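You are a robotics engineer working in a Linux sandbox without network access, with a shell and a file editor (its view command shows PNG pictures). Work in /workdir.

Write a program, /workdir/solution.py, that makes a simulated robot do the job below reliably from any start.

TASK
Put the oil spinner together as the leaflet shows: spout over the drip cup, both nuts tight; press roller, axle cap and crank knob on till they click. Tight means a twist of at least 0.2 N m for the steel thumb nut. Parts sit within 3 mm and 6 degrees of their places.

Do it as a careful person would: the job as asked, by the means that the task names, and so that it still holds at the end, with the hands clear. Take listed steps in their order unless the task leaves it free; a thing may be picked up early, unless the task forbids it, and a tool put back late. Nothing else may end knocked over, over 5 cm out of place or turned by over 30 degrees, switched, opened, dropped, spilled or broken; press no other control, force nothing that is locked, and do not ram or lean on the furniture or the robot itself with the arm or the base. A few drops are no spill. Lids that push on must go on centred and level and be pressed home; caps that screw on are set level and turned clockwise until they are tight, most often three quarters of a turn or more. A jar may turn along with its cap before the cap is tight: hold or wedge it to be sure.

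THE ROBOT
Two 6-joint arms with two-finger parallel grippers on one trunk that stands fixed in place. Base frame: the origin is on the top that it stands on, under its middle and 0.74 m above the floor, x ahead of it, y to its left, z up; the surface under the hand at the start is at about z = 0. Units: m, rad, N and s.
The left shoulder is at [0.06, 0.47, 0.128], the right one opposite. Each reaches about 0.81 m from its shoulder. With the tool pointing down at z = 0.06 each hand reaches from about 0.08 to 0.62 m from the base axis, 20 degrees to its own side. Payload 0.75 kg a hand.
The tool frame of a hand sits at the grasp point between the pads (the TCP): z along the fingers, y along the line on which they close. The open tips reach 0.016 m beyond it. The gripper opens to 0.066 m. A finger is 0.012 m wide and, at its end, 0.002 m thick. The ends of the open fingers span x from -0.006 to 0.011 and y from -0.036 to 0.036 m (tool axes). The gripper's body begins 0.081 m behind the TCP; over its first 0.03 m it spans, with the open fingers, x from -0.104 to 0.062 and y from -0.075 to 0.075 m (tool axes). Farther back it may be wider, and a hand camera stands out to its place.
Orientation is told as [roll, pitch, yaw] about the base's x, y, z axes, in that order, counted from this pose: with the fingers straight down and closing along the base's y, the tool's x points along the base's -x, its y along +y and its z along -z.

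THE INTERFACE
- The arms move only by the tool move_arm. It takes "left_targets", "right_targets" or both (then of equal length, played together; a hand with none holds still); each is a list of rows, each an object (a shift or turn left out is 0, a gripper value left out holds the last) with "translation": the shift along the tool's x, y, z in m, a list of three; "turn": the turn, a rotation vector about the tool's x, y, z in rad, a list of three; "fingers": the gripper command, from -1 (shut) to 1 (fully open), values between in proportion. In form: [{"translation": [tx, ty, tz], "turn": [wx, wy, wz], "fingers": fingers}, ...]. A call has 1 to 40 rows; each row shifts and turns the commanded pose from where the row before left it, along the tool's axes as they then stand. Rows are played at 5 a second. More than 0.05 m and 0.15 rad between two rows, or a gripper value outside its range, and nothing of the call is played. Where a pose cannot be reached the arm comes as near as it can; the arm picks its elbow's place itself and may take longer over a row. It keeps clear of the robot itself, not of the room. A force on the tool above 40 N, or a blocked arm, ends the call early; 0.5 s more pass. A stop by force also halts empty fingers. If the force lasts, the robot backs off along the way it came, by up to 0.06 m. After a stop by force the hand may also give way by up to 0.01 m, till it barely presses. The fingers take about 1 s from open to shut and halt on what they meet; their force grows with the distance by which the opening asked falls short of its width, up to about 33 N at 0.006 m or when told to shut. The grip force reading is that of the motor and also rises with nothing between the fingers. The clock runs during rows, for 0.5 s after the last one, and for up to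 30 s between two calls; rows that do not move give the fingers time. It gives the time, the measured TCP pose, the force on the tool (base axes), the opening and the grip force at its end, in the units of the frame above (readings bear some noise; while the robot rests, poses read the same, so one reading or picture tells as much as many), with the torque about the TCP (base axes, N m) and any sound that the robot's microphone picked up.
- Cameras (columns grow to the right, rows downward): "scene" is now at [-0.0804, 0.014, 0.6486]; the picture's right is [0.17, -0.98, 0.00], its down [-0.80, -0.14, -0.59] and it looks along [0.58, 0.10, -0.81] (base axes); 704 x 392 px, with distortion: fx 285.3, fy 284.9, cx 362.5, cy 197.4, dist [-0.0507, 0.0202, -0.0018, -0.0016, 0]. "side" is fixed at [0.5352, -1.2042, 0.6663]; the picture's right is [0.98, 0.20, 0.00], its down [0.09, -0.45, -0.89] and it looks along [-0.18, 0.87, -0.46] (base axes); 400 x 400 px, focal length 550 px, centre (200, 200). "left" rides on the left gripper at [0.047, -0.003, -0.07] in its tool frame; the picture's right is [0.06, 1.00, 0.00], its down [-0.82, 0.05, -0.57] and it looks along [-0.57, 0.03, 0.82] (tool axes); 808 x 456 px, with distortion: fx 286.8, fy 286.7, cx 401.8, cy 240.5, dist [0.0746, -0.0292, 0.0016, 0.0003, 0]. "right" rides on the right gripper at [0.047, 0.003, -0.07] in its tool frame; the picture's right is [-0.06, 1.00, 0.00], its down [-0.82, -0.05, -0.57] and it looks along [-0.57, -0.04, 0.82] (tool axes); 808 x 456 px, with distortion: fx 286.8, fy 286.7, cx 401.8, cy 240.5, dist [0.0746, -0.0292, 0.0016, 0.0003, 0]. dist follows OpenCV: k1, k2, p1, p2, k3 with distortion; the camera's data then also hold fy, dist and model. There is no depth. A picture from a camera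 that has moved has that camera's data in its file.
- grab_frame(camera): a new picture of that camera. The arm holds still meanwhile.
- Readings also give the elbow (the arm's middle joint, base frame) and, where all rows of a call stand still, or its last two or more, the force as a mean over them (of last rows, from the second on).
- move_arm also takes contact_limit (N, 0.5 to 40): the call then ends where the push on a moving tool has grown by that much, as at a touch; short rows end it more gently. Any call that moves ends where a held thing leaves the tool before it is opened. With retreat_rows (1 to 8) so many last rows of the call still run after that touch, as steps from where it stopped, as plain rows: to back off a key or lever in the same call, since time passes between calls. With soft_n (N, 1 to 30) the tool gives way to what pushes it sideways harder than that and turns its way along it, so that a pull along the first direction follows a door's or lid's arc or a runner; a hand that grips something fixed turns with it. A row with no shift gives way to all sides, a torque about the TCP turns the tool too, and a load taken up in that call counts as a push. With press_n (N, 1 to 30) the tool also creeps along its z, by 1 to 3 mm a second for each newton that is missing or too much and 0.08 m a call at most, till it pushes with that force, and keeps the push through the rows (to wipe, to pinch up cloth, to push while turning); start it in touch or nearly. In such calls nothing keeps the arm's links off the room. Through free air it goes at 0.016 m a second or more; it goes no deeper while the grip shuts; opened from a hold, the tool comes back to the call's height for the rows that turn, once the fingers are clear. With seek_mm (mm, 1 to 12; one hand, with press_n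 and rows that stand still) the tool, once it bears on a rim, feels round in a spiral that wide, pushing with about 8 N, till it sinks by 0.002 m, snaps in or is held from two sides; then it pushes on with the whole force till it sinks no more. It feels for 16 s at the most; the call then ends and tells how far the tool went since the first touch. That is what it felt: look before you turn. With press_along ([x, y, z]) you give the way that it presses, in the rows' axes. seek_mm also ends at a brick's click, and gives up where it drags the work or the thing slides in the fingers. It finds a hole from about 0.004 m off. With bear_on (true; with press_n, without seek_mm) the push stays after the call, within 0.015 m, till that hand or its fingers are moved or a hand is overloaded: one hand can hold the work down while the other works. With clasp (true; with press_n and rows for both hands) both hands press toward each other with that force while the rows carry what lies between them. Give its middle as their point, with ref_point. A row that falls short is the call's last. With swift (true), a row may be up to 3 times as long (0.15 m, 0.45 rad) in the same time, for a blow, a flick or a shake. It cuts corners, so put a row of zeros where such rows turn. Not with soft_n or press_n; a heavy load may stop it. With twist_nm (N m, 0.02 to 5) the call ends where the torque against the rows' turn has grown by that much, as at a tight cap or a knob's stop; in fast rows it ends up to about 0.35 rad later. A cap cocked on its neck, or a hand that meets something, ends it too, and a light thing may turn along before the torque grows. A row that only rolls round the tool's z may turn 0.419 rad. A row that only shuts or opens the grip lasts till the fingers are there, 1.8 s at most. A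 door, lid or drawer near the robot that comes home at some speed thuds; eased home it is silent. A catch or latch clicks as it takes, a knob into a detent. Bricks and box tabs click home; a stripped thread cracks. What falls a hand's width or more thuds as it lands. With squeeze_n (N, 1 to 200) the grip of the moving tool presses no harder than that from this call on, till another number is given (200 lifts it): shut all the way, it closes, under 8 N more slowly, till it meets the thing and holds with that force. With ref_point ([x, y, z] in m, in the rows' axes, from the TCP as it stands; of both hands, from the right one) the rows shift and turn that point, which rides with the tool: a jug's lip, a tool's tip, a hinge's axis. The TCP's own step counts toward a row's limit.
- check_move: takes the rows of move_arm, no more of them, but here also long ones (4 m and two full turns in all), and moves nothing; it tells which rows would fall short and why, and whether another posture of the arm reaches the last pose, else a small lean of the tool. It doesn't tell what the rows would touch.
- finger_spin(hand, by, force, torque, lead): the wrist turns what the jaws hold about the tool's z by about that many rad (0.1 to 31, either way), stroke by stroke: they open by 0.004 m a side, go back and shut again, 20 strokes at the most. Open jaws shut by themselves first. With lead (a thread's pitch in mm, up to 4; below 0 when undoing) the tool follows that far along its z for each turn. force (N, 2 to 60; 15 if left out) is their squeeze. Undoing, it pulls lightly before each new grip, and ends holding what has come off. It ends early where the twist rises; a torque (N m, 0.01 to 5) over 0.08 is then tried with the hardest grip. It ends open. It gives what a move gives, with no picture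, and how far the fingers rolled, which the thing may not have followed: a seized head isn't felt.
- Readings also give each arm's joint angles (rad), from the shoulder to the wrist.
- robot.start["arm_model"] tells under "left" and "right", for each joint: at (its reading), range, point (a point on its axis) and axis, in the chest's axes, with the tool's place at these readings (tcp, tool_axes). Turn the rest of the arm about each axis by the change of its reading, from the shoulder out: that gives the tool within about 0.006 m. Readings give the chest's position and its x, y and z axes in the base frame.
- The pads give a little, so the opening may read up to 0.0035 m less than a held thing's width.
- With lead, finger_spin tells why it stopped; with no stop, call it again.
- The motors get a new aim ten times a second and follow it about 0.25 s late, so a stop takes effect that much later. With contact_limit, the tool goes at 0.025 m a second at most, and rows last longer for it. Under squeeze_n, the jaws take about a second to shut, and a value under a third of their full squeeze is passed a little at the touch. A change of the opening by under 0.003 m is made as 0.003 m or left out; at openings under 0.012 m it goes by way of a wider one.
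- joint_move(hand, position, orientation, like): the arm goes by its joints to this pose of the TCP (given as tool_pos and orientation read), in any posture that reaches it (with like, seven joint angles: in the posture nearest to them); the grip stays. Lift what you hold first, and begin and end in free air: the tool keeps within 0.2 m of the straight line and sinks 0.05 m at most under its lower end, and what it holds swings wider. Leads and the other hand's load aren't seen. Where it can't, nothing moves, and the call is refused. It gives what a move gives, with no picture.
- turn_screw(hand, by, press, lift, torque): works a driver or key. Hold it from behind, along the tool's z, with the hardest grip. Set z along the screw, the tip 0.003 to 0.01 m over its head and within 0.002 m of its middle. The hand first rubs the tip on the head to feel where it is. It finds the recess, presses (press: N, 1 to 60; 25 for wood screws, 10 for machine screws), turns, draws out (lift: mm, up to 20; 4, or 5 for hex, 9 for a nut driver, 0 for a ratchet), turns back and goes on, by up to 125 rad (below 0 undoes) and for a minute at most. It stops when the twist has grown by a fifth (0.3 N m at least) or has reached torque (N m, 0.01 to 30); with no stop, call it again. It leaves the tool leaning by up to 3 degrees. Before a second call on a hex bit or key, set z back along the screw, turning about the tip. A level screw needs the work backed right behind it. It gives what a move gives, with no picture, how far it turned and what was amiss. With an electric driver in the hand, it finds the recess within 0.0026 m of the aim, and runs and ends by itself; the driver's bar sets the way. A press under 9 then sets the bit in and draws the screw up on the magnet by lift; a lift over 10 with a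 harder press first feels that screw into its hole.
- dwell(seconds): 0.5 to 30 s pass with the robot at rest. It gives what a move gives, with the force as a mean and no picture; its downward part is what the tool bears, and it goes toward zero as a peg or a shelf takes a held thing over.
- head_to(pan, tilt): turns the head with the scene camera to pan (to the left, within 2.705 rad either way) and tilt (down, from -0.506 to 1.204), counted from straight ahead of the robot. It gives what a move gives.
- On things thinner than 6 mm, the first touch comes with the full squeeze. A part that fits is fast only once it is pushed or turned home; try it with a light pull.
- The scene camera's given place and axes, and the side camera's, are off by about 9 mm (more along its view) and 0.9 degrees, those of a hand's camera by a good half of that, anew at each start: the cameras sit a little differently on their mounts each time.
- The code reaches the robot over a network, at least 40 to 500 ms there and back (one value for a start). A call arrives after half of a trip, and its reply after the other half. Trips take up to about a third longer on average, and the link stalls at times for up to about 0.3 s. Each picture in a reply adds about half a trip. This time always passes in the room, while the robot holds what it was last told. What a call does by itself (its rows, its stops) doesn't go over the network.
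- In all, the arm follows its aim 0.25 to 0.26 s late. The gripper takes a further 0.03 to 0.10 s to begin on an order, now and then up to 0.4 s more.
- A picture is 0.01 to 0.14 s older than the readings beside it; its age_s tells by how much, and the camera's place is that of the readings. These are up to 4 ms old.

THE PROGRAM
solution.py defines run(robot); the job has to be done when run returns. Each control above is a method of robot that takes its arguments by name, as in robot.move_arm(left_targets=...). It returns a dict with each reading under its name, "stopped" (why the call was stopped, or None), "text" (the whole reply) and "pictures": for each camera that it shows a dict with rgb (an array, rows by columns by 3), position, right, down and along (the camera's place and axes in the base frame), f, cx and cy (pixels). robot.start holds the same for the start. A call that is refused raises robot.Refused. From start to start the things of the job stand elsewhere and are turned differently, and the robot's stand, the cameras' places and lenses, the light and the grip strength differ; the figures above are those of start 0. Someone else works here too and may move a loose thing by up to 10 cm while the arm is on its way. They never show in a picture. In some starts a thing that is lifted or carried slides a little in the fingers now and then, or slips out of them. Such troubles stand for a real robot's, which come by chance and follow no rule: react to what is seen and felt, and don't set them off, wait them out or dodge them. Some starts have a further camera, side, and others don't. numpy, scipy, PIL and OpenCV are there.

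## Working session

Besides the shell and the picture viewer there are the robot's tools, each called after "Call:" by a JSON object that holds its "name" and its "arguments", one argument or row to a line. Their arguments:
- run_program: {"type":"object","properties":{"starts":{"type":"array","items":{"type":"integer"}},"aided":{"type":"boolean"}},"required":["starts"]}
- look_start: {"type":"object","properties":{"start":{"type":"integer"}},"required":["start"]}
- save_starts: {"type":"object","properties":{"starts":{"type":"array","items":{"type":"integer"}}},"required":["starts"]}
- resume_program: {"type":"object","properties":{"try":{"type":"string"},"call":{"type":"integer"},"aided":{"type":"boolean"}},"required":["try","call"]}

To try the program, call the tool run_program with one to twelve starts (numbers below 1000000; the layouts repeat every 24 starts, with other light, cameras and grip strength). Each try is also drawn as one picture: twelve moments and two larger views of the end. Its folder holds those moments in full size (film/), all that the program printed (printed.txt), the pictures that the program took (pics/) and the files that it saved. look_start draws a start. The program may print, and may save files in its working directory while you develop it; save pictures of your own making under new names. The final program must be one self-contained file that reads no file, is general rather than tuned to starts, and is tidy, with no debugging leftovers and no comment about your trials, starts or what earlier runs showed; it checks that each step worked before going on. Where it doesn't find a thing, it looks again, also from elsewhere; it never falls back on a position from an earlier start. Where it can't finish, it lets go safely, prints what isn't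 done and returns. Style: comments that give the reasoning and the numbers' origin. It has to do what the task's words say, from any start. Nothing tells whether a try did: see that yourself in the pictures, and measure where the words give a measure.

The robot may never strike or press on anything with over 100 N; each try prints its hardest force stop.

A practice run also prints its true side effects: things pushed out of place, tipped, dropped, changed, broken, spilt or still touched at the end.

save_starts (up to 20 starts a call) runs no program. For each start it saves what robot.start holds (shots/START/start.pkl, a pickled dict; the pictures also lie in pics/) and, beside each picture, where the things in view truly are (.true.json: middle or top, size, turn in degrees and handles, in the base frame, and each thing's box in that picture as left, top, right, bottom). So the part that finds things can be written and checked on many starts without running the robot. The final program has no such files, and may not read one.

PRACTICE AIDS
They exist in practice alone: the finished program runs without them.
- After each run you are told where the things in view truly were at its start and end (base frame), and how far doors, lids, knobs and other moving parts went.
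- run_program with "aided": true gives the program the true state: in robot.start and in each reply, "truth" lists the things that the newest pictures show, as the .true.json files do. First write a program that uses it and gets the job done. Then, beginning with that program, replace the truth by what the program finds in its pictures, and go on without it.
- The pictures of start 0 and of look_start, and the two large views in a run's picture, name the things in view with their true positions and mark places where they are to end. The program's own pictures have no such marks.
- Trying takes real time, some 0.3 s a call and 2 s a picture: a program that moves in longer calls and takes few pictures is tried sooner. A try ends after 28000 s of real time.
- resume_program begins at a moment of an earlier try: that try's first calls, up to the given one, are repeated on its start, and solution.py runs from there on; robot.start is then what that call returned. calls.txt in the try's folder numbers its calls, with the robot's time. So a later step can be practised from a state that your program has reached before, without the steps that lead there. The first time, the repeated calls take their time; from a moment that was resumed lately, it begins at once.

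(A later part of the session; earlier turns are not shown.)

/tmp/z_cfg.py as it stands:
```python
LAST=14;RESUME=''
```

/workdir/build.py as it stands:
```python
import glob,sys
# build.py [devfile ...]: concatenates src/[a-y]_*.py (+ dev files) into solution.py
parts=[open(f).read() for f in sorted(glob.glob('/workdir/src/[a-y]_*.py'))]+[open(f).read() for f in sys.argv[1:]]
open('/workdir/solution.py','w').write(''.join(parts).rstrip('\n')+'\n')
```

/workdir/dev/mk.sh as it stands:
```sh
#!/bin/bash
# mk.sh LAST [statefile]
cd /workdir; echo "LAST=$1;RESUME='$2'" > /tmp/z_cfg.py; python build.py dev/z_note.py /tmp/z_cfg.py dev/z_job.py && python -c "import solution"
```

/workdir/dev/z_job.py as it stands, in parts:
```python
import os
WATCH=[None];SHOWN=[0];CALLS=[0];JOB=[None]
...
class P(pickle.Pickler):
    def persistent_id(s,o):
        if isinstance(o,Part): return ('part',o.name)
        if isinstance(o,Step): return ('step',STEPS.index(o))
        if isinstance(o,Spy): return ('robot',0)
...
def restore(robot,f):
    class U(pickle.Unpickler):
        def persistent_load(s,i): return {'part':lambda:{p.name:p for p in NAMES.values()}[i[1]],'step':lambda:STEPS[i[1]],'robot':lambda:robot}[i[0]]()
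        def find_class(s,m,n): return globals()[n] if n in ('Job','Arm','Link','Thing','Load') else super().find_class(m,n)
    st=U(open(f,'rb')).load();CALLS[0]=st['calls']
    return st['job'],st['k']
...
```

```bash
cd /workdir; cat src/g_bench.py
```

```text
# ---------------------------------------------------------------- the bench

# How far off the arms may be, from the robot's description: the shoulder's frame, the joints' zeros, the camera.
ERROR_SPREAD = np.repeat([0.3 * DEG, 4 * MM, 2.5 * DEG, 2.5 * DEG, 0.6 * DEG, 5 * MM], 3)
SIGHT = unit(np.array([-0.36, 0, 0.93]))    # tool frame: the middle of what the open fingers leave in view
CALIBRATION_VIEWS = 8

# Places (x, y) that the left hand looks at to see its half of the table, and then to see behind things.
LOOKOUTS = [(0.5, 0.05), (0.52, 0.33), (0.32, 0.3), (0.1, 0.2)]
FURTHER_LOOKOUTS = [(0.2, 0.02), (0.4, 0.18), (0.6, 0.22), (0.45, 0.48), (0.26, 0.46), (0.1, 0.33)]


def whitener(weight, turn, place):
    """Scales a pose's error to unit size, given a fit's weight and what no picture can better."""
    floor = np.diag(np.repeat([turn, place], 3) ** 2)
    return np.linalg.cholesky(np.linalg.inv(np.linalg.inv(weight + np.eye(6)) + floor)).T


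class Bench:
    """The robot at its table, and what is known of the things on it."""

    def __init__(self, robot):
        self.link = Link(robot)
        self.arms = [Arm(self.link, side) for side in ("left", "right")]
        self.base = self.leaflet = None
        self.loose, self.fitted = [], []
        self.last_seen = np.array([0.3, 0.0, 0.0])    # where a search for a lost part begins
        self.robot_cloud = ROBOT.surface(12 * MM)

    def things(self, without=None):
        """Bodies and poses (room) of all that is on the table."""
        return ([(BASE, self.base)] + [(t.part.body, self.base @ t.pose) for t in self.fitted if t is not without]
                + [(t.part.body, t.pose) for t in self.loose if t is not without])

    def around(self, thing=None):
        """All that could hide the thing, as one body."""
        return Body().joined(self.things(thing) + [(LEAFLET, self.leaflet), (ROBOT, EYE)])

    def room(self, without=None, things=None):
        clouds = [apply(pose, body.cloud) for body, pose in things or self.things(without)]
        return Room(clouds + [self.robot_cloud, apply(self.leaflet, LEAFLET.surface(15 * MM))],
                    apply(self.leaflet, (LEAFLET_DEPTH, 0, 0))[X])

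    # ------------------------------------------------------------ getting about

    def home(self, arm):
        """Joint angles at which the arm is out of the other's way and hides nothing from the head."""
        return arm.solve(arm.root @ shift(0.2, 0, 0.19) @ DOWNWARD)[0]

    def travel(self, arm, goal, opening=None):
        """Takes the hand, and what it holds, to the joint angles by a free way; the other arm makes room first."""
        for other in self.arms:
            if other is not arm and abs(other.angles - self.home(other)).max() > 10 * DEG:
                self.follow_way(other, self.home(other))
        self.follow_way(arm, goal, opening)

    def follow_way(self, arm, goal, opening=None):
        load = arm.held and Hull.round_load(arm.held.part, arm.held.pose)
        stations = self.room().way(arm, goal, max(arm.opening, opening or 0), load)
        if stations is None:
            raise Mishap(f"no free way for the {arm.side} hand")
        if len(stations) > 1:
            arm.drive(arm.swept(stations, 0.7 if load else 1.0), opening=opening)

    def viewpoints(self, arm, point, distances, height=0.0):
        """Free joint angles from which the hand's camera has the point in the clear, and the camera's places."""
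        bearing = np.arctan2(*(point - arm.root[:3, 3])[1::-1])
        heading, tilt, roll, distance = grid(bearing + span(-120, 120, 20) * DEG, span(-30, 45, 15) * DEG,
                                             span(-30, 30, 15) * DEG, distances)
        hands = spin(Z, heading) @ spin(Y, -tilt) @ spin(X, roll) @ DOWNWARD
        eyes = point - distance[:, None] * (hands[:, :3, :3] @ SIGHT)
        hands[:, :3, 3] = eyes - hands[:, :3, :3] @ arm.mount[:3, 3]
        angles, spare = arm.solve(hands)
        usable = (spare > 10 * MM) & (abs(angles[:, 3]) < 1.0) & (hands[:, Z, 3] > height)
        gaps, heights = self.room().gap(arm, angles[usable], FULL_OPENING)
        usable[usable] = (gaps > FAR_ENOUGH - MM) & (heights > 50 * MM)
        return angles[usable], eyes[usable]

    # ------------------------------------------------------------ the arms' errors

    def sight_fingers(self, arm):
        """Where the fingers are, seen from the hand's camera; this tells how the camera sits on the hand."""
        view = arm.look()
        view.pose, view.mount = arm.mount, None
        fingers = Body(*[Wire(*edge) for side in (-1, 1) for edge in finger_edges(view.opening, side)])
        roll, x, y, z = grid(span(-2, 2, 1) * DEG, *[span(-9, 9, 1.5) * MM] * 3)
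        found = fit([view], fingers, view.best_motion(fingers, EYE, shift(x, y, z) @ spin(Z, roll), blur=1.5),
                    (2, 2, 2, 10, 10, 10), reach=9, pivot=EYE)
        return [(inv(view.pose) @ found.pose, whitener(found.weight, 0.05 * DEG, 0.15 * MM))] * int(found.support > 0.6)

    def sight_base(self, view, doubt):
        """The base as the view shows it, when the camera may point wrong by doubt (degrees)."""
        green = view.tones[..., 2] - 1.5 * view.tones[..., 1]
        pitch, yaw, roll = grid(*[span(-doubt, doubt, 0.8) * DEG] * 2, span(-doubt / 2, doubt / 2, 2) * DEG)
        motions = view.pose @ spin(X, pitch) @ spin(Y, yaw) @ spin(Z, roll) @ inv(view.pose)
        return fit([view], BASE, view.best_motion(BASE, self.base, motions, image=green, blur=2), (5, 5, 5, 30, 30, 30), reach=12)

    def calibrate(self):
        """Measures both arms' errors and the base's place by looking at the base from many postures."""
        fingers, sights, views = {arm: [] for arm in self.arms}, {arm: [] for arm in self.arms}, []
        for arm in self.arms:
            for opening in (25 * MM, FULL_OPENING):
                arm.grip(opening)
                fingers[arm] += self.sight_fingers(arm)
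                self.solve_errors(fingers, sights)
        for arm in self.arms:
            # High enough to clear the posts (168 mm) even with the errors still unknown.
            angles, _ = self.viewpoints(arm, apply(self.base, (0, -0.03, 0.04)), (0.27, 0.36), height=0.22)
            chosen = [angles[length(angles - angles.mean(0)).argmin()]]
            while len(chosen) < CALIBRATION_VIEWS + 4:    # unlike postures, and some to spare
                chosen.append(angles[length((angles[:, None] - chosen) * [2, 2, 1.5, 1, 1, 0.5]).min(1).argmax()])
            spare = chosen[CALIBRATION_VIEWS:]
            for goal in chosen[:1] + sorted(chosen[1:CALIBRATION_VIEWS], key=lambda goal: goal[5]) + spare:
                if len(sights[arm]) < CALIBRATION_VIEWS:
                    self.travel(arm, goal)
                    view = arm.look()
                    found = self.sight_base(view, (12, 7, 4)[min(len(sights[arm]), 2)])
                    note("sight", arm.side, found.support, found.count, step_of(inv(self.base) @ found.pose) / np.repeat([DEG, MM], 3))
                    if found.support > 0.5 and found.count > 100:
                        sights[arm].append((view.angles, inv(view.pose) @ found.pose, whitener(found.weight, 0.07 * DEG, 0.4 * MM)))
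                        self.solve_errors(fingers, sights)
                    views.append((arm, view))
            if len(sights[arm]) < CALIBRATION_VIEWS - 3:
                raise Mishap(f"the {arm.side} hand's camera does not make out the base")
        for arm, view in views:
            arm.place_view(view)
        return [view for _, view in views]

    def solve_errors(self, fingers, sights):
        """The arms' errors and the base's place on the table that explain all sights best."""
        def misfit(values):
            base = shift(*values[:2]) @ spin(Z, values[2])
            result = [(values[:3] - start[:3]) / [0.1, 0.1, 0.3]]
            for arm, errors in zip(self.arms, values[3:].reshape(2, -1)):
                arm.set_errors(errors)
                result += [errors / ERROR_SPREAD] + [scale @ step_of(arm.mount @ seen) for seen, scale in fingers[arm]]
                if sights[arm]:
                    angles, seen, scale = map(np.array, zip(*sights[arm]))
                    stray = step_of(about(-base[:3, 3], arm.pose_at(angles) @ arm.mount @ seen @ inv(base)))
                    result.append((scale @ stray[..., None]).ravel())
            return np.concatenate(result)

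        start = np.r_[self.base[:2, 3], yaw_of(self.base), self.arms[0].errors, self.arms[1].errors]
        values = least_squares(misfit, start, loss="soft_l1", f_scale=2, x_scale=0.01, max_nfev=30).x
        note("solve", np.sqrt(np.mean(misfit(values) ** 2)))
        misfit(values)
        self.base = shift(*values[:2]) @ spin(Z, values[2])

    # ------------------------------------------------------------ looking for things

    def look_at(self, arm, point):
        """Views (one, or none) of a point of the table from as nearly above as the arm can manage."""
        angles, eyes = self.viewpoints(arm, point, (0.3,), height=0.13)    # over the tallest part, found or not
        if not len(angles):
            return []
        price = -2 * unit(eyes - point)[:, Z] + 0.15 * length(angles - arm.angles) + 0.2 * length(angles[:, 3::2])
        self.travel(arm, angles[price.argmin()], FULL_OPENING)
        return [arm.look()]

    def lookouts(self, places):
        return [(arm, np.array([x, side * y, 0])) for arm, side in zip(self.arms[::-1], (-1, 1)) for x, y in places]

    def take_in(self, parts, views, tumbled=False):
        """Adds those of the parts that the views show to the loose things; gives the others."""
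        known, missing = self.things() + [(LEAFLET, self.leaflet), (ROBOT, EYE)], list(parts)
        for thing in find(parts, views, known, Body().joined(known[-2:-1]), tumbled):
            note("found", thing.part.name, thing.merit, thing.middle, thing.lean)
            self.loose.append(thing)
            missing.remove(thing.part)
            if thing.part in (BAR, WHEEL):
                orient(thing, nearest_views(views, thing.middle, 3), self.around(thing))
        return missing

    def survey(self, parts):
        """Finds the base and the leaflet with the head's camera, then the arms' errors, then the parts."""
        for arm in self.arms:
            arm.take_aim()
            arm.drive(arm.swept([arm.angles, self.home(arm)]))
        for pan, tilt in ((0.0, 0.95), (0.3, 0.8), (-0.3, 0.8), (0.0, 1.15)):
            self.link.call("head_to", pan=pan, tilt=tilt)
            scene = View(self.link.picture("scene"))
            self.base = first_guess = find_base(scene, BASE)
            if self.base is not None:
                break
        else:
            raise Mishap("the spinner's base is nowhere to be seen")
        self.leaflet = find_leaflet(scene)
        views = self.calibrate()
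        self.leaflet = fit(nearest_views(views, self.leaflet[:3, 3], 6), LEAFLET, self.base @ inv(first_guess) @ self.leaflet,
                           (0.01, 0.01, 3, 15, 15, 0.01), Body().joined(self.things()), reach=12).pose
        for arm, point in self.lookouts(LOOKOUTS):
            views += self.look_at(arm, point)
        self.loose = []
        self.take_in(parts, views)

    def search(self, parts, near, tumbled):
        """Looks for parts, first round the point near and then farther and farther from it."""
        nearest = min(self.arms, key=lambda arm: length(arm.root[:3, 3] - near))
        places = sorted(self.lookouts(LOOKOUTS + FURTHER_LOOKOUTS), key=lambda place: length(place[1] - near))
        for arm, point in [(nearest, near * (1, 1, 0))] + places:
            views = self.look_at(arm, point)
            parts = self.take_in(parts, views, tumbled) if views else parts
            if not parts:
                return

    def look_at_mark(self, thing, turns):
        """A view from where the thing's mark would show best, over the turns that it may have."""
        others, turns, choices = self.around(thing), turns[::len(turns) // 12 + 1], []
        for arm in self.arms:
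            angles, eyes = self.viewpoints(arm, thing.middle, (0.14 + thing.part.radius,))
            for k in np.random.default_rng(len(self.link.reply["text"])).permutation(len(eyes))[:80]:
                seen = len(mark_outlines(thing, turns, eyes[k], 500, others)[0]) / len(turns)
                choices.append((seen / (1 + 0.04 * length(angles[k] - arm.angles) + 0.1 * abs(angles[k, 3])), arm, angles[k]))
        if not choices:
            raise Mishap(f"no hand gets a view of the {thing.part.name}")
        _, arm, angles = max(choices, key=lambda choice: choice[0])
        self.travel(arm, angles, FULL_OPENING)
        return arm.look()

    def inspect(self, thing):
        """Looks at the thing from one side after another until it is plain which way it faces."""
        views, turns = [], thing.part.turns
        for _ in range(5):
            views.append(self.look_at_mark(thing, turns))
            self.measure(thing, views[-1])
            turns = orient(thing, views, self.around(thing))
            if thing.oriented:
                return
        raise Mishap(f"cannot tell which way the {thing.part.name} faces")

    def measure(self, thing, view):
        """Corrects a loose thing's place from a near view, or forgets it if it is no longer there."""
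        others = self.around(thing)
        if len(view.outline(thing.part.body, thing.pose, others)[0]) > 30:
            seen = weigh(view, thing, others, 8)
            note("measure", thing.part.name, seen.merit, (seen.middle - thing.middle) / MM)
            show(view, [(thing.part.body, seen.pose)])
            if seen.merit < 0.6 * CONVINCING:
                self.loose.remove(thing)
                self.last_seen = thing.middle
                raise Mishap(f"the {thing.part.name} is no longer where it was")
            thing.pose = seen.pose
```

```bash
cd /workdir; dev/mk.sh 14; tail -5 solution.py
```

```text
            b.do(STEPS[k])
        save(b,LAST)
        b.leave();robot.grab_frame(camera='scene')
    except Exception:
        note(traceback.format_exc());print(traceback.format_exc()[-300:])
```

Call:
{"name": "run_program", "arguments": {
  "starts": [0,10],
  "aided": true
}}

```text
start 0: the program ran to its end; ended at 121 s after 64 calls; force stops 0; side effects: none; picture: runs/022_start0/film.png
truly, at the start (base frame, m): spinner base middle [0.325, 0.033, 0.084], turned -88.0 degrees; drip cup middle [0.214, -0.328, 0.014], turned -37.0 degrees; bearing bush middle [0.085, -0.231, 0.005], turned 82.0 degrees; spinner drum middle [0.56, 0.294, 0.04], turned 95.0 degrees; spinner basket middle [0.282, 0.298, 0.048], turned -85.0 degrees; spinner lid middle [0.269, 0.484, 0.011], turned 159.0 degrees; spacer sleeve middle [0.13, -0.085, 0.02], turned -131.0 degrees; spacer sleeve middle [0.336, -0.258, 0.02], turned 61.0 degrees; bridge bar middle [0.279, -0.173, 0.021], turned -169.0 degrees; hand wheel middle [0.496, -0.377, 0.013], turned 146.0 degrees; steel thumb nut middle [0.109, -0.173, 0.007], turned -112.0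 degrees; steel thumb nut middle [0.472, -0.028, 0.007], turned -40.0 degrees; drive roller middle [0.445, -0.221, 0.009], turned -32.0 degrees; axle cap middle [0.507, -0.239, 0.007], turned 174.0 degrees; crank knob middle [0.407, 0.225, 0.009], turned 86.0 degrees; oil spinner leaflet middle [0.634, -0.01, 0.133], turned -90.0 degrees
truly, at the end (base frame, m): spinner base middle [0.325, 0.033, 0.084], turned -88.0 degrees; drip cup middle [0.214, -0.328, 0.014], turned -37.0 degrees; bearing bush middle [0.085, -0.231, 0.005], turned 82.0 degrees; spinner drum middle [0.56, 0.294, 0.04], turned 95.0 degrees; spinner basket middle [0.282, 0.298, 0.048], turned -85.0 degrees; spinner lid middle [0.269, 0.484, 0.011], turned 159.0 degrees; spacer sleeve middle [0.13, -0.085, 0.02], turned -131.0 degrees; spacer sleeve middle [0.336, -0.258, 0.02], turned 61.0 degrees; bridge bar middle [0.279, -0.173, 0.021], turned -169.0 degrees; hand wheel middle [0.496, -0.377, 0.013], turned 146.0 degrees; steel thumb nut middle [0.109, -0.173, 0.007], turned -112.0 degrees; steel thumb nut middle [0.472, -0.028, 0.007], turned -40.0 degrees; drive roller middle [0.445, -0.221, 0.009], turned -32.0 degrees; axle cap middle [0.507, -0.239, 0.007], turned 174.0 degrees; crank knob middle [0.407, 0.225, 0.009], turned 86.0 degrees
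p(dict(k=k,calls=CALLS[0],job=b));note('==== step',k,'call',CALLS[0],'time',b.link.reply['time_s'],'cpu',time.process_time())
    ~~~~~~~~~~~~~~~~~~~~~~~~~~~~~~~~~~~~~~^^^^^^^^^^^^^^^^^^^^^^^^^^^^^^^^
_pickle.PicklingError: Can't pickle <class '<run_path>.Job'>: import of module '<run_path>' failed

start 10: the program ran to its end; ended at 125 s after 64 calls; force stops 0; side effects: none; picture: runs/022_start10/film.png
truly, at the start (base frame, m): spinner base middle [0.382, -0.017, 0.084], turned 2.0 degrees; drip cup middle [0.093, -0.211, 0.014], turned 156.0 degrees; bearing bush middle [0.606, -0.294, 0.005], turned 151.0 degrees; spinner drum middle [0.482, 0.322, 0.04], turned -172.0 degrees; spinner basket middle [0.281, 0.261, 0.048], turned 141.0 degrees; spinner lid middle [0.272, 0.487, 0.011], turned 49.0 degrees; spacer sleeve middle [0.502, -0.34, 0.02], turned 131.0 degrees; spacer sleeve middle [0.154, -0.146, 0.02], turned -170.0 degrees; bridge bar middle [0.533, -0.4, 0.021], turned -175.0 degrees; hand wheel middle [0.395, -0.242, 0.013], turned -9.0 degrees; steel thumb nut middle [0.314, -0.34, 0.007], turned -125.0 degrees; steel thumb nut middle [0.248, -0.472, 0.007], turned -95.0 degrees; drive roller middle [0.205, -0.194, 0.009], turned 7.0 degrees; axle cap middle [0.215, -0.129, 0.007], turned -28.0 degrees; crank knob middle [0.607, 0.421, 0.009], turned -127.0 degrees; oil spinner leaflet middle [0.634, -0.01, 0.133], turned -90.0 degrees
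truly, at the end (base frame, m): spinner base middle [0.382, -0.017, 0.084], turned 2.0 degrees; drip cup middle [0.093, -0.211, 0.014], turned 156.0 degrees; bearing bush middle [0.606, -0.294, 0.005], turned 151.0 degrees; spinner drum middle [0.482, 0.322, 0.04], turned -172.0 degrees; spinner basket middle [0.281, 0.261, 0.048], turned 141.0 degrees; spinner lid middle [0.272, 0.487, 0.011], turned 49.0 degrees; spacer sleeve middle [0.502, -0.34, 0.02], turned 131.0 degrees; spacer sleeve middle [0.154, -0.146, 0.02], turned -170.0 degrees; bridge bar middle [0.533, -0.4, 0.021], turned -175.0 degrees; hand wheel middle [0.395, -0.242, 0.013], turned -9.0 degrees; steel thumb nut middle [0.314, -0.34, 0.007], turned -125.0 degrees; steel thumb nut middle [0.248, -0.472, 0.007], turned -95.0 degrees; drive roller middle [0.205, -0.194, 0.009], turned 7.0 degrees; axle cap middle [0.215, -0.129, 0.007], turned -28.0 degrees; crank knob middle [0.607, 0.421, 0.009], turned -127.0 degrees
p(dict(k=k,calls=CALLS[0],job=b));note('==== step',k,'call',CALLS[0],'time',b.link.reply['time_s'],'cpu',time.process_time())
    ~~~~~~~~~~~~~~~~~~~~~~~~~~~~~~~~~~~~~~^^^^^^^^^^^^^^^^^^^^^^^^^^^^^^^^
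_pickle.PicklingError: Can't pickle <class '<run_path>.Job'>: import of module '<run_path>' failed
```

```bash
cd /workdir; cat runs/022_start0/log.txt | head -90; grep -v sight runs/022_start10/log.txt | grep -v solve | head -60
python - <<'E'
import re
s=open('dev/z_job.py').read()
s=s.replace("""        if isinstance(o,Part): return""","""        if isinstance(o,type) and o.__name__ in ('Job','Arm','Link','Thing','Load'): return ('cls',o.__name__)
        if isinstance(o,Part): return""")
s=s.replace("""return {'part':""","""return {'cls':lambda:globals()[i[1]],'part':""")
s=s.replace("""        def find_class(s,m,n): return globals()[n] if n in ('Job','Arm','Link','Thing','Load') else super().find_class(m,n)\n""","")
s=s[s.index('import os'):]
open('dev/z_job.py','w').write(s)
E
dev/mk.sh 14
```

```text
base fits [0.   0.76 0.26 0.19 0.26 0.25 0.2  0.35 0.24]
solve 0.22
solve 0.27
solve 0.33
solve 0.34
sight left 0.86 567 [ -0.76   0.03  -0.76  -2.59 -22.54  -1.38]
solve 0.33
sight left 0.88 544 [-0.27  0.03  0.15 -1.94 -0.34  2.28]
solve 0.41
sight left 0.81 582 [ 0.05 -0.19  0.28 -1.96  1.89 -0.22]
solve 0.53
sight left 0.89 542 [-0.15 -0.05 -0.11 -0.41 -0.42 -0.08]
solve 0.53
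sight left 0.83 520 [ 0.29  0.11  0.03 -0.27 -0.8  -0.39]
solve 0.57
sight left 0.81 581 [ 0.22 -0.09  0.28  0.69 -0.26 -0.91]
solve 0.64
sight left 0.87 566 [ 0.16  0.07  0.03 -0.27 -0.44  0.6 ]
solve 0.65
sight left 0.83 520 [-0.01 -0.23  0.44  0.37 -1.21 -1.49]
solve 0.74
sight right 0.83 559 [-0.08 -0.1  -3.18  7.65  4.74  1.4 ]
solve 0.73
sight right 0.81 583 [-0.6   0.1   0.17 -2.64 -3.4  -1.3 ]
solve 0.72
sight right 0.83 563 [-0.    0.48 -0.02 -0.81 -0.34  0.54]
solve 0.72
sight right 0.84 564 [ 0.02  0.08 -0.07  0.21 -0.36  0.06]
solve 0.71
sight right 0.90 536 [ 0.02 -0.11 -0.05 -0.18 -0.04  0.22]
solve 0.70
sight right 0.88 539 [-0.24 -0.06 -0.08  0.04 -0.53 -0.89]
solve 0.70
sight right 0.91 490 [-0.24 -0.02  0.03  0.04  0.1  -0.09]
solve 0.70
sight right 0.81 685 [-0.1  -0.14  0.11 -0.11  0.68  0.05]
solve 0.71
found drive roller 0.92 [ 0.44 -0.22  0.01] 0.00
found drum 0.89 [0.55 0.29 0.04] 0.00
found spacer sleeve 0.88 [ 0.34 -0.26  0.02] 0.00
found thumb nut 0.79 [ 0.11 -0.17  0.01] 0.00
found spacer sleeve 0.76 [ 0.13 -0.08  0.02] 0.00
found thumb nut 0.76 [ 0.47 -0.03  0.01] 0.00
found axle cap 0.71 [ 0.51 -0.24  0.01] 0.00
found hand wheel 0.71 [ 0.5  -0.38  0.01] 0.00
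orient hand wheel [0.84 0.85 0.85] -0.09
found crank knob 0.68 [0.41 0.22 0.01] 1.57
found basket 0.67 [0.28 0.3  0.05] 0.00
found lid 0.67 [0.27 0.48 0.01] 0.00
found bridge bar 0.59 [ 0.28 -0.17  0.02] 0.00
orient bridge bar [0.84 0.   0.89] -1.80
found bearing bush 0.58 [ 0.08 -0.23  0.01] 0.00
found drip cup 0.39 [ 0.21 -0.33  0.01] 0.00
surveyed 121.30 cpu 38.55
later bearing bush 0.00
later drip cup 0.00
later drum 0.00
later basket 0.00
later lid 0.00
later spacer sleeve 0.00
later spacer sleeve 0.00
later bridge bar 0.08
later thumb nut 3.60
later thumb nut 0.00
later hand wheel 0.00
later drive roller 0.00
later axle cap 0.47
later crank knob 1.48
Traceback (most recent call last):
  File "solution.py", line 2043, in run
    save(b,k);WATCH[0]=STEPS[k].part
    ~~~~^^^^^
  File "solution.py", line 2026, in save
    P(open(f'state{k:02d}.pkl','wb')).dump(dict(k=k,calls=CALLS[0],job=b));note('==== step',k,'call',CALLS[0],'time',b.link.reply['time_s'],'cpu',time.process_time())
    ~~~~~~~~~~~~~~~~~~~~~~~~~~~~~~~~~~~~~~^^^^^^^^^^^^^^^^^^^^^^^^^^^^^^^^
_pickle.PicklingError: Can't pickle <class '<run_path>.Job'>: import of module '<run_path>' failed

base fits [0.   0.77 0.15 0.24 0.17 0.2  0.22 0.21 0.22]
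found drive roller 0.94 [ 0.2  -0.19  0.01] 0.00
found spacer sleeve 0.89 [ 0.5  -0.34  0.02] 0.00
found hand wheel 0.84 [ 0.39 -0.24  0.01] 0.00
orient hand wheel [0.84 0.7  0.69] -0.33
found spacer sleeve 0.84 [ 0.15 -0.14  0.02] 0.00
found thumb nut 0.75 [ 0.24 -0.47  0.01] 0.00
found thumb nut 0.74 [ 0.31 -0.34  0.01] 0.00
found axle cap 0.73 [ 0.21 -0.13  0.01] 0.00
found basket 0.73 [0.28 0.26 0.05] 0.00
found drum 0.73 [0.48 0.31 0.04] 0.00
found bearing bush 0.72 [ 0.6 -0.3  0. ] 0.00
found bridge bar 0.62 [ 0.53 -0.4   0.02] 0.00
orient bridge bar [0.41 0.   0.  ] -1.33
found lid 0.59 [0.27 0.49 0.01] 0.00
found crank knob 0.56 [0.61 0.42 0.01] 1.57
found drip cup 0.47 [ 0.09 -0.21  0.01] 0.00
surveyed 125.10 cpu 40.50
later bearing bush 1.08
later drip cup 0.00
later drum 0.00
later basket 0.00
later lid 0.00
later spacer sleeve 0.00
later spacer sleeve 0.00
later bridge bar 0.00
later thumb nut 0.00
later thumb nut 0.00
later hand wheel 0.00
later drive roller 0.00
later axle cap 0.00
later crank knob 0.45
Traceback (most recent call last):
  File "solution.py", line 2043, in run
    save(b,k);WATCH[0]=STEPS[k].part
    ~~~~^^^^^
  File "solution.py", line 2026, in save
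    P(open(f'state{k:02d}.pkl','wb')).dump(dict(k=k,calls=CALLS[0],job=b));note('==== step',k,'call',CALLS[0],'time',b.link.reply['time_s'],'cpu',time.process_time())
    ~~~~~~~~~~~~~~~~~~~~~~~~~~~~~~~~~~~~~~^^^^^^^^^^^^^^^^^^^^^^^^^^^^^^^^
_pickle.PicklingError: Can't pickle <class '<run_path>.Job'>: import of module '<run_path>' failed
```

```bash
cd /workdir; cat > /tmp/t.py <<'E'
import runpy,io
g=runpy.run_path('solution.py')
g=g['run'].__globals__
t=g['Thing'](g['BUSH'],g['EYE'])
f=io.BytesIO();g['P'](f).dump(t);print(len(f.getvalue()))
E
python /tmp/t.py
```

```text
366
```

Call:
{"name": "run_program", "arguments": {
  "starts": [0,10],
  "aided": true
}}

```text
start 0: the program ran to its end; ended at 832 s after 449 calls; force stops 0; side effects: none; picture: runs/023_start0/film.png
truly, at the start (base frame, m): spinner base middle [0.325, 0.033, 0.084], turned -88.0 degrees; drip cup middle [0.214, -0.328, 0.014], turned -37.0 degrees; bearing bush middle [0.085, -0.231, 0.005], turned 82.0 degrees; spinner drum middle [0.56, 0.294, 0.04], turned 95.0 degrees; spinner basket middle [0.282, 0.298, 0.048], turned -85.0 degrees; spinner lid middle [0.269, 0.484, 0.011], turned 159.0 degrees; spacer sleeve middle [0.13, -0.085, 0.02], turned -131.0 degrees; spacer sleeve middle [0.336, -0.258, 0.02], turned 61.0 degrees; bridge bar middle [0.279, -0.173, 0.021], turned -169.0 degrees; hand wheel middle [0.496, -0.377, 0.013], turned 146.0 degrees; steel thumb nut middle [0.109, -0.173, 0.007], turned -112.0 degrees; steel thumb nut middle [0.472, -0.028, 0.007], turned -40.0 degrees; drive roller middle [0.445, -0.221, 0.009], turned -32.0 degrees; axle cap middle [0.507, -0.239, 0.007], turned 174.0 degrees; crank knob middle [0.407, 0.225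, 0.009], turned 86.0 degrees; oil spinner leaflet middle [0.634, -0.01, 0.133], turned -90.0 degrees
truly, at the end (base frame, m): spinner base middle [0.334, 0.033, 0.084], turned -85.0 degrees; drip cup middle [0.267, 0.028, 0.028], turned -73.0 degrees; bearing bush middle [0.374, 0.037, 0.071], turned 21.0 degrees; spinner drum middle [0.361, 0.036, 0.09], turned -83.0 degrees; spinner basket middle [0.375, 0.037, 0.124], turned -110.0 degrees; spinner lid middle [0.374, 0.036, 0.135], turned 134.0 degrees; spacer sleeve middle [0.364, 0.148, 0.128], turned -79.0 degrees; spacer sleeve middle [0.384, -0.075, 0.128], turned 50.0 degrees; bridge bar middle [0.374, 0.036, 0.168], turned -85.0 degrees; hand wheel middle [0.496, -0.377, 0.013], turned 146.0 degrees; steel thumb nut middle [0.385, -0.075, 0.165], turned -13.0 degrees; steel thumb nut middle [0.364, 0.149, 0.165], turned 128.0 degrees; drive roller middle [0.445, -0.221, 0.009], turned -32.0 degrees; axle cap middle [0.507, -0.239, 0.007], turned 174.0 degrees; crank knob middle [0.407, 0.225, 0.009], turned 86.0 degrees
Trouble with the drum: stopped in row 6 (left hand): the held thing left the tool; the commanded pose is now the measured one.
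Trouble with the thumb nut: the thumb nut is no longer where it was.
Trouble with the thumb nut: the fingers did not shut on the nut.
Trouble with the thumb nut: the thumb nut is nowhere to be seen.
Trouble with the thumb nut: the thumb nut is nowhere to be seen.
Trouble with the thumb nut: the thumb nut is nowhere to be seen.
Trouble with the thumb nut: the thumb nut is nowhere to be seen.
Trouble with the thumb nut: the thumb nut is nowhere to be seen.
Trouble with the thumb nut: the thumb nut is nowhere to be seen.
Traceback (most recent call last):
  File "solution.py", line 2044, in run
    b.do(STEPS[k])
    ~~~~^^^^^^^^^^
  File "solution.py", line 1955, in do
    raise Mishap("too many attempts")
<run_path>.Mishap: too many attempts

start 10: the program ran to its end; ended at 747 s after 403 calls; force stops 0; side effects: spin nut1 on the floor; picture: runs/023_start10/film.png
truly, at the start (base frame, m): spinner base middle [0.382, -0.017, 0.084], turned 2.0 degrees; drip cup middle [0.093, -0.211, 0.014], turned 156.0 degrees; bearing bush middle [0.606, -0.294, 0.005], turned 151.0 degrees; spinner drum middle [0.482, 0.322, 0.04], turned -172.0 degrees; spinner basket middle [0.281, 0.261, 0.048], turned 141.0 degrees; spinner lid middle [0.272, 0.487, 0.011], turned 49.0 degrees; spacer sleeve middle [0.502, -0.34, 0.02], turned 131.0 degrees; spacer sleeve middle [0.154, -0.146, 0.02], turned -170.0 degrees; bridge bar middle [0.533, -0.4, 0.021], turned -175.0 degrees; hand wheel middle [0.395, -0.242, 0.013], turned -9.0 degrees; steel thumb nut middle [0.314, -0.34, 0.007], turned -125.0 degrees; steel thumb nut middle [0.248, -0.472, 0.007], turned -95.0 degrees; drive roller middle [0.205, -0.194, 0.009], turned 7.0 degrees; axle cap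 middle [0.215, -0.129, 0.007], turned -28.0 degrees; crank knob middle [0.607, 0.421, 0.009], turned -127.0 degrees; oil spinner leaflet middle [0.634, -0.01, 0.133], turned -90.0 degrees
truly, at the end (base frame, m): spinner base middle [0.373, -0.03, 0.084], turned 8.0 degrees; drip cup middle [0.382, -0.096, 0.028], turned 176.0 degrees; bearing bush middle [0.368, 0.011, 0.071], turned -167.0 degrees; spinner drum middle [0.369, -0.001, 0.09], turned 8.0 degrees; spinner basket middle [0.367, 0.011, 0.124], turned 135.0 degrees; spinner lid middle [0.368, 0.012, 0.135], turned -4.0 degrees; spacer sleeve middle [0.477, 0.026, 0.128], turned 63.0 degrees; spacer sleeve middle [0.257, -0.005, 0.128], turned -132.0 degrees; bridge bar middle [0.367, 0.011, 0.168], turned 8.0 degrees; hand wheel middle [0.395, -0.242, 0.013], turned -9.0 degrees; steel thumb nut middle [0.256, -0.005, 0.165], turned 51.0 degrees; steel thumb nut middle [0.319, -2.548, -0.727], turned -62.0 degrees; drive roller middle [0.205, -0.194, 0.009], turned 7.0 degrees; axle cap middle [0.215, -0.129, 0.007], turned -28.0 degrees; oil spinner leaflet middle [0.634, -0.01, 0.133], turned -90.0 degrees
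Trouble with the thumb nut: the fingers did not shut on the nut.
Trouble with the thumb nut: the fingers did not shut on the nut.
Trouble with the thumb nut: the thumb nut is nowhere to be seen.
Trouble with the thumb nut: the thumb nut is nowhere to be seen.
Trouble with the thumb nut: the thumb nut is nowhere to be seen.
Trouble with the thumb nut: the thumb nut is nowhere to be seen.
Trouble with the thumb nut: the thumb nut is nowhere to be seen.
Traceback (most recent call last):
  File "solution.py", line 2044, in run
    b.do(STEPS[k])
    ~~~~^^^^^^^^^^
  File "solution.py", line 1955, in do
    raise Mishap("too many attempts")
<run_path>.Mishap: too many attempts
```

```bash
cd /workdir; sed -n '/==== step 0/,/==== step 3/p' runs/023_start0/log.txt | cut -c1-230 | grep -v '^      \[v'
```

```text
==== step 0 call 64 time 120.60 cpu 38.48
chain bearing bush 3.40 [('right', np.int64(7))]
move bearing bush right True 22.00
measure bearing bush 0.46 [-0.12 -1.15  0.03]
measure bearing bush 0.20 [-0.24  0.22  0.02]
gripped bearing bush 20.60 32.90
      T [ 255.46 -290.07    5.  ] tilt 0 yaw 170.00 [0.0, 0.01] B [0.325, 0.033] -88.00  inhand err [-1.    1.93 -0.06]
grip bearing bush 0.59 116 [-0.01 -0.15  0.03 -0.41 -0.04 -0.34] free 0.66 0.16 [-0.09 -3.41  0.04 -0.18  0.02  0.96]
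      T [ -0.6   -0.95 125.  ] tilt 1 yaw 104.00 [0.119, 0.13] B [0.325, 0.033] -88.00  inhand err [ 0.53 -0.84  0.13]
slip? bearing bush 0.61 0.28 [ 0.63 -0.26 -0.18  0.11 -0.07 -0.05] 20.40
base 0.86 311 [ 0.03 -0.04  0.12 -0.85 -0.43  0.05]
   off [-0.34 -0.26  0.64 -1.28 -0.5  53.19]
      T [ -0.6   -0.95 108.  ] tilt 0 yaw 104.00 [0.103, 0.113] B [0.325, 0.033] -88.00  inhand err [ 0.5  -0.25 -0.09]
slip? bearing bush 0.67 0.27 [ 0.4   0.15 -0.12  0.12 -0.06 -0.1 ] 20.40
base 0.87 293 [-0.06 -0.    0.02  0.42 -0.51  0.19]
   off [-0.11  0.07  0.16 -1.09 -0.62 36.69]
settled 0.68 1.85
in -10.53 [ 0.11  0.14 -0.04  0.72  0.74 24.47] [2.0, 4.0, 6.3]
down [ 0.51  0.12  0.19 -0.31  0.68  1.99] [0.8, -0.3, 7.4]
      T [-0.57  0.04 71.  ] tilt 0 yaw 105.00 [0.066, 0.076] B [0.325, 0.033] -88.00 
base 0.87 287 [ 0.01  0.01 -0.02  0.01  0.18 -0.03]
seated bearing bush 0.63 108 [ 0.84  0.55 -0.   -0.2  -0.9   0.86]
==== step 1 call 82 time 165.70 cpu 39.94
chain drip cup 0.76 [('right', np.int64(4))]
move drip cup right True -0.00
measure drip cup 0.43 [-0.38  0.33  0.18]
measure drip cup 0.46 [-0.08  0.13  0.31]
gripped drip cup 47.70 7.30
      T [ 356.91 -164.53   14.  ] tilt 0 yaw 51.00 [0.0, 0.028] B [0.325, 0.033] -88.00  inhand err [-1.68  0.88 -0.49]
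grip drip cup 0.45 237 [ 0.03  0.05  0.   -0.4  -0.09 -0.29] free 0.51 0.39 [ 1.01  0.53 -0.01  0.07  0.04 -0.18]
      T [  -0.34 -108.03   88.  ] tilt 0 yaw 10.00 [0.074, 0.102] B [0.325, 0.033] -88.00  inhand err [0.09 0.34 0.89]
slip? drip cup 0.53 1.74 [-0.81 -0.32  0.01  0.07 -0.12 -1.34] 47.30
SLIPPED
base 0.66 401 [-0.   -0.07  0.06 -0.51 -0.13  0.39]
   off [ 0.81  0.76  0.12 -0.03  0.27 60.05]
      T [  -1.34 -107.99   34.  ] tilt 1 yaw 10.00 [0.02, 0.049] B [0.325, 0.033] -88.00  inhand err [ 0.75 -0.03 -1.17]
slip? drip cup 0.57 0.38 [-0.45  0.24  0.01 -0.04 -0.06  0.14] 47.30
base 0.57 414 [ 0.1  -0.02 -0.04 -0.03  0.38 -0.02]
   off [-0.22  0.23  0.12 -1.25  0.44  6.47]
settled 0.40 1.89
in -4.34 [ 0.11  0.02  0.31 -0.3   0.27 -0.34] [3.3, 6.0, 7.9]
      T [  -1.34 -107.99   28.  ] tilt 0 yaw 11.00 [0.014, 0.042] B [0.325, 0.033] -88.00 
base 0.67 486 [-0.08  0.   -0.03  0.1  -0.16 -0.17]
seated drip cup 0.68 230 [-0.47 -0.25  0.   -0.82  0.02  0.28]
==== step 2 call 103 time 193.30 cpu 41.76
measure drum 0.68 [ 0.21 -0.78  0.13]
orient drum [0.03] 0.01
measure drum 0.55 [-1.46  0.21 -0.05]
orient drum [0.   0.59] 0.10
chain drum 2.03 [('left', np.int64(174))]
move drum left True 15.00
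measure drum 0.86 [0.55 0.79 0.16]
measure drum 0.80 [0.17 0.03 0.21]
gripped drum 2.70 33.50
      T [-256.74  200.11   40.  ] tilt 0 yaw 187.00 [0.0, 0.081] B [0.325, 0.033] -88.00  inhand err [10.04  4.34 -0.25]
grip drum 0.21 196 [-0.06  0.01  0.1  -0.07 -0.27  0.03] free 0.22 0.20 [-0.77 -0.4   0.53 -0.08 -0.16 -1.37]
   >> 115 move_arm stopped in row 6 (left hand): the held thing left the tool; the commanded pose is now the measured one
MISHAP stopped in row 6 (left hand): the held thing left the tool; the commanded pose is now the measured one
found drum 0.89 [0.55 0.29 0.04] 0.00
measure drum 0.49 [ 2.28 -1.7  -0.26]
orient drum [0.1] 0.00
measure drum 0.51 [-3.17  1.56 -0.  ]
orient drum [0.   0.77] 0.15
chain drum 3.29 [('left', np.int64(129))]
move drum left True 37.00
measure drum 0.24 [ 1.22 -0.92  0.16]
measure drum 0.68 [-0.33  3.23  0.08]
gripped drum 3.20 33.30
      T [-253.81  198.     40.  ] tilt 0 yaw 190.00 [0.0, 0.08] B [0.325, 0.033] -88.00  inhand err [11.18  3.65  0.1 ]
grip drum 0.79 80 [-0.06  0.16  0.05 -0.32  0.83 -0.09] free 0.82 0.76 [-0.34 -0.2  -0.3  -0.16  0.06  0.42]
      T [  3.98 -13.12 155.  ] tilt 1 yaw 3.00 [0.113, 0.196] B [0.325, 0.033] -88.00  inhand err [-13.16  -2.49  -1.79]
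slip? drum 0.95 2.61 [-0.48  0.15  0.75  0.24  0.   -0.12] 3.40
SLIPPED
base 0.85 13 [-0.    0.01 -0.01 -0.15 -0.15 -0.03]
   off [ 1.01  0.31 -0.35  2.02 -0.19 66.23]
      T [  1.98 -13.05 117.  ] tilt 1 yaw 3.00 [0.076, 0.158] B [0.325, 0.033] -88.00  inhand err [-14.08  -2.67  -1.05]
slip? drum 0.92 0.16 [-0.18 -0.11 -0.04 -0.08  0.01  0.09] 3.40
base 0.75 16 [-0.01  0.02  0.01 -0.33  0.1  -0.1 ]
   off [ 0.61  0.57 -0.22 -0.25  0.2  28.29]
settled 0.37 1.86
in -8.76 [ 0.15 -0.13 -0.02  0.16 -0.25 17.24] [2.7, -0.7, 3.0]
down [ 0.23 -0.84  0.87  0.35  3.71  3.88] [7.3, -3.3, 7.1]
      T [ -1.02 -12.95  90.  ] tilt 0 yaw 1.00 [0.05, 0.13] B [0.325, 0.033] -88.00 
base 0.91 57 [ 0.02 -0.12  0.5   0.01 -0.42  0.85]
seated drum 0.67 163 [-0.09  0.26 -0.   -0.78 -0.25  0.51]
      T [ -1.02 -12.95  90.  ] tilt 0 yaw 1.00 [0.05, 0.13] B [0.325, 0.033] -88.00 
orient drum [0.71] 0.19
drum yaw True [ 0.   -0.    1.4  -1.55 -0.4  -0.  ]
==== step 3 call 148 time 293.80 cpu 51.74
```

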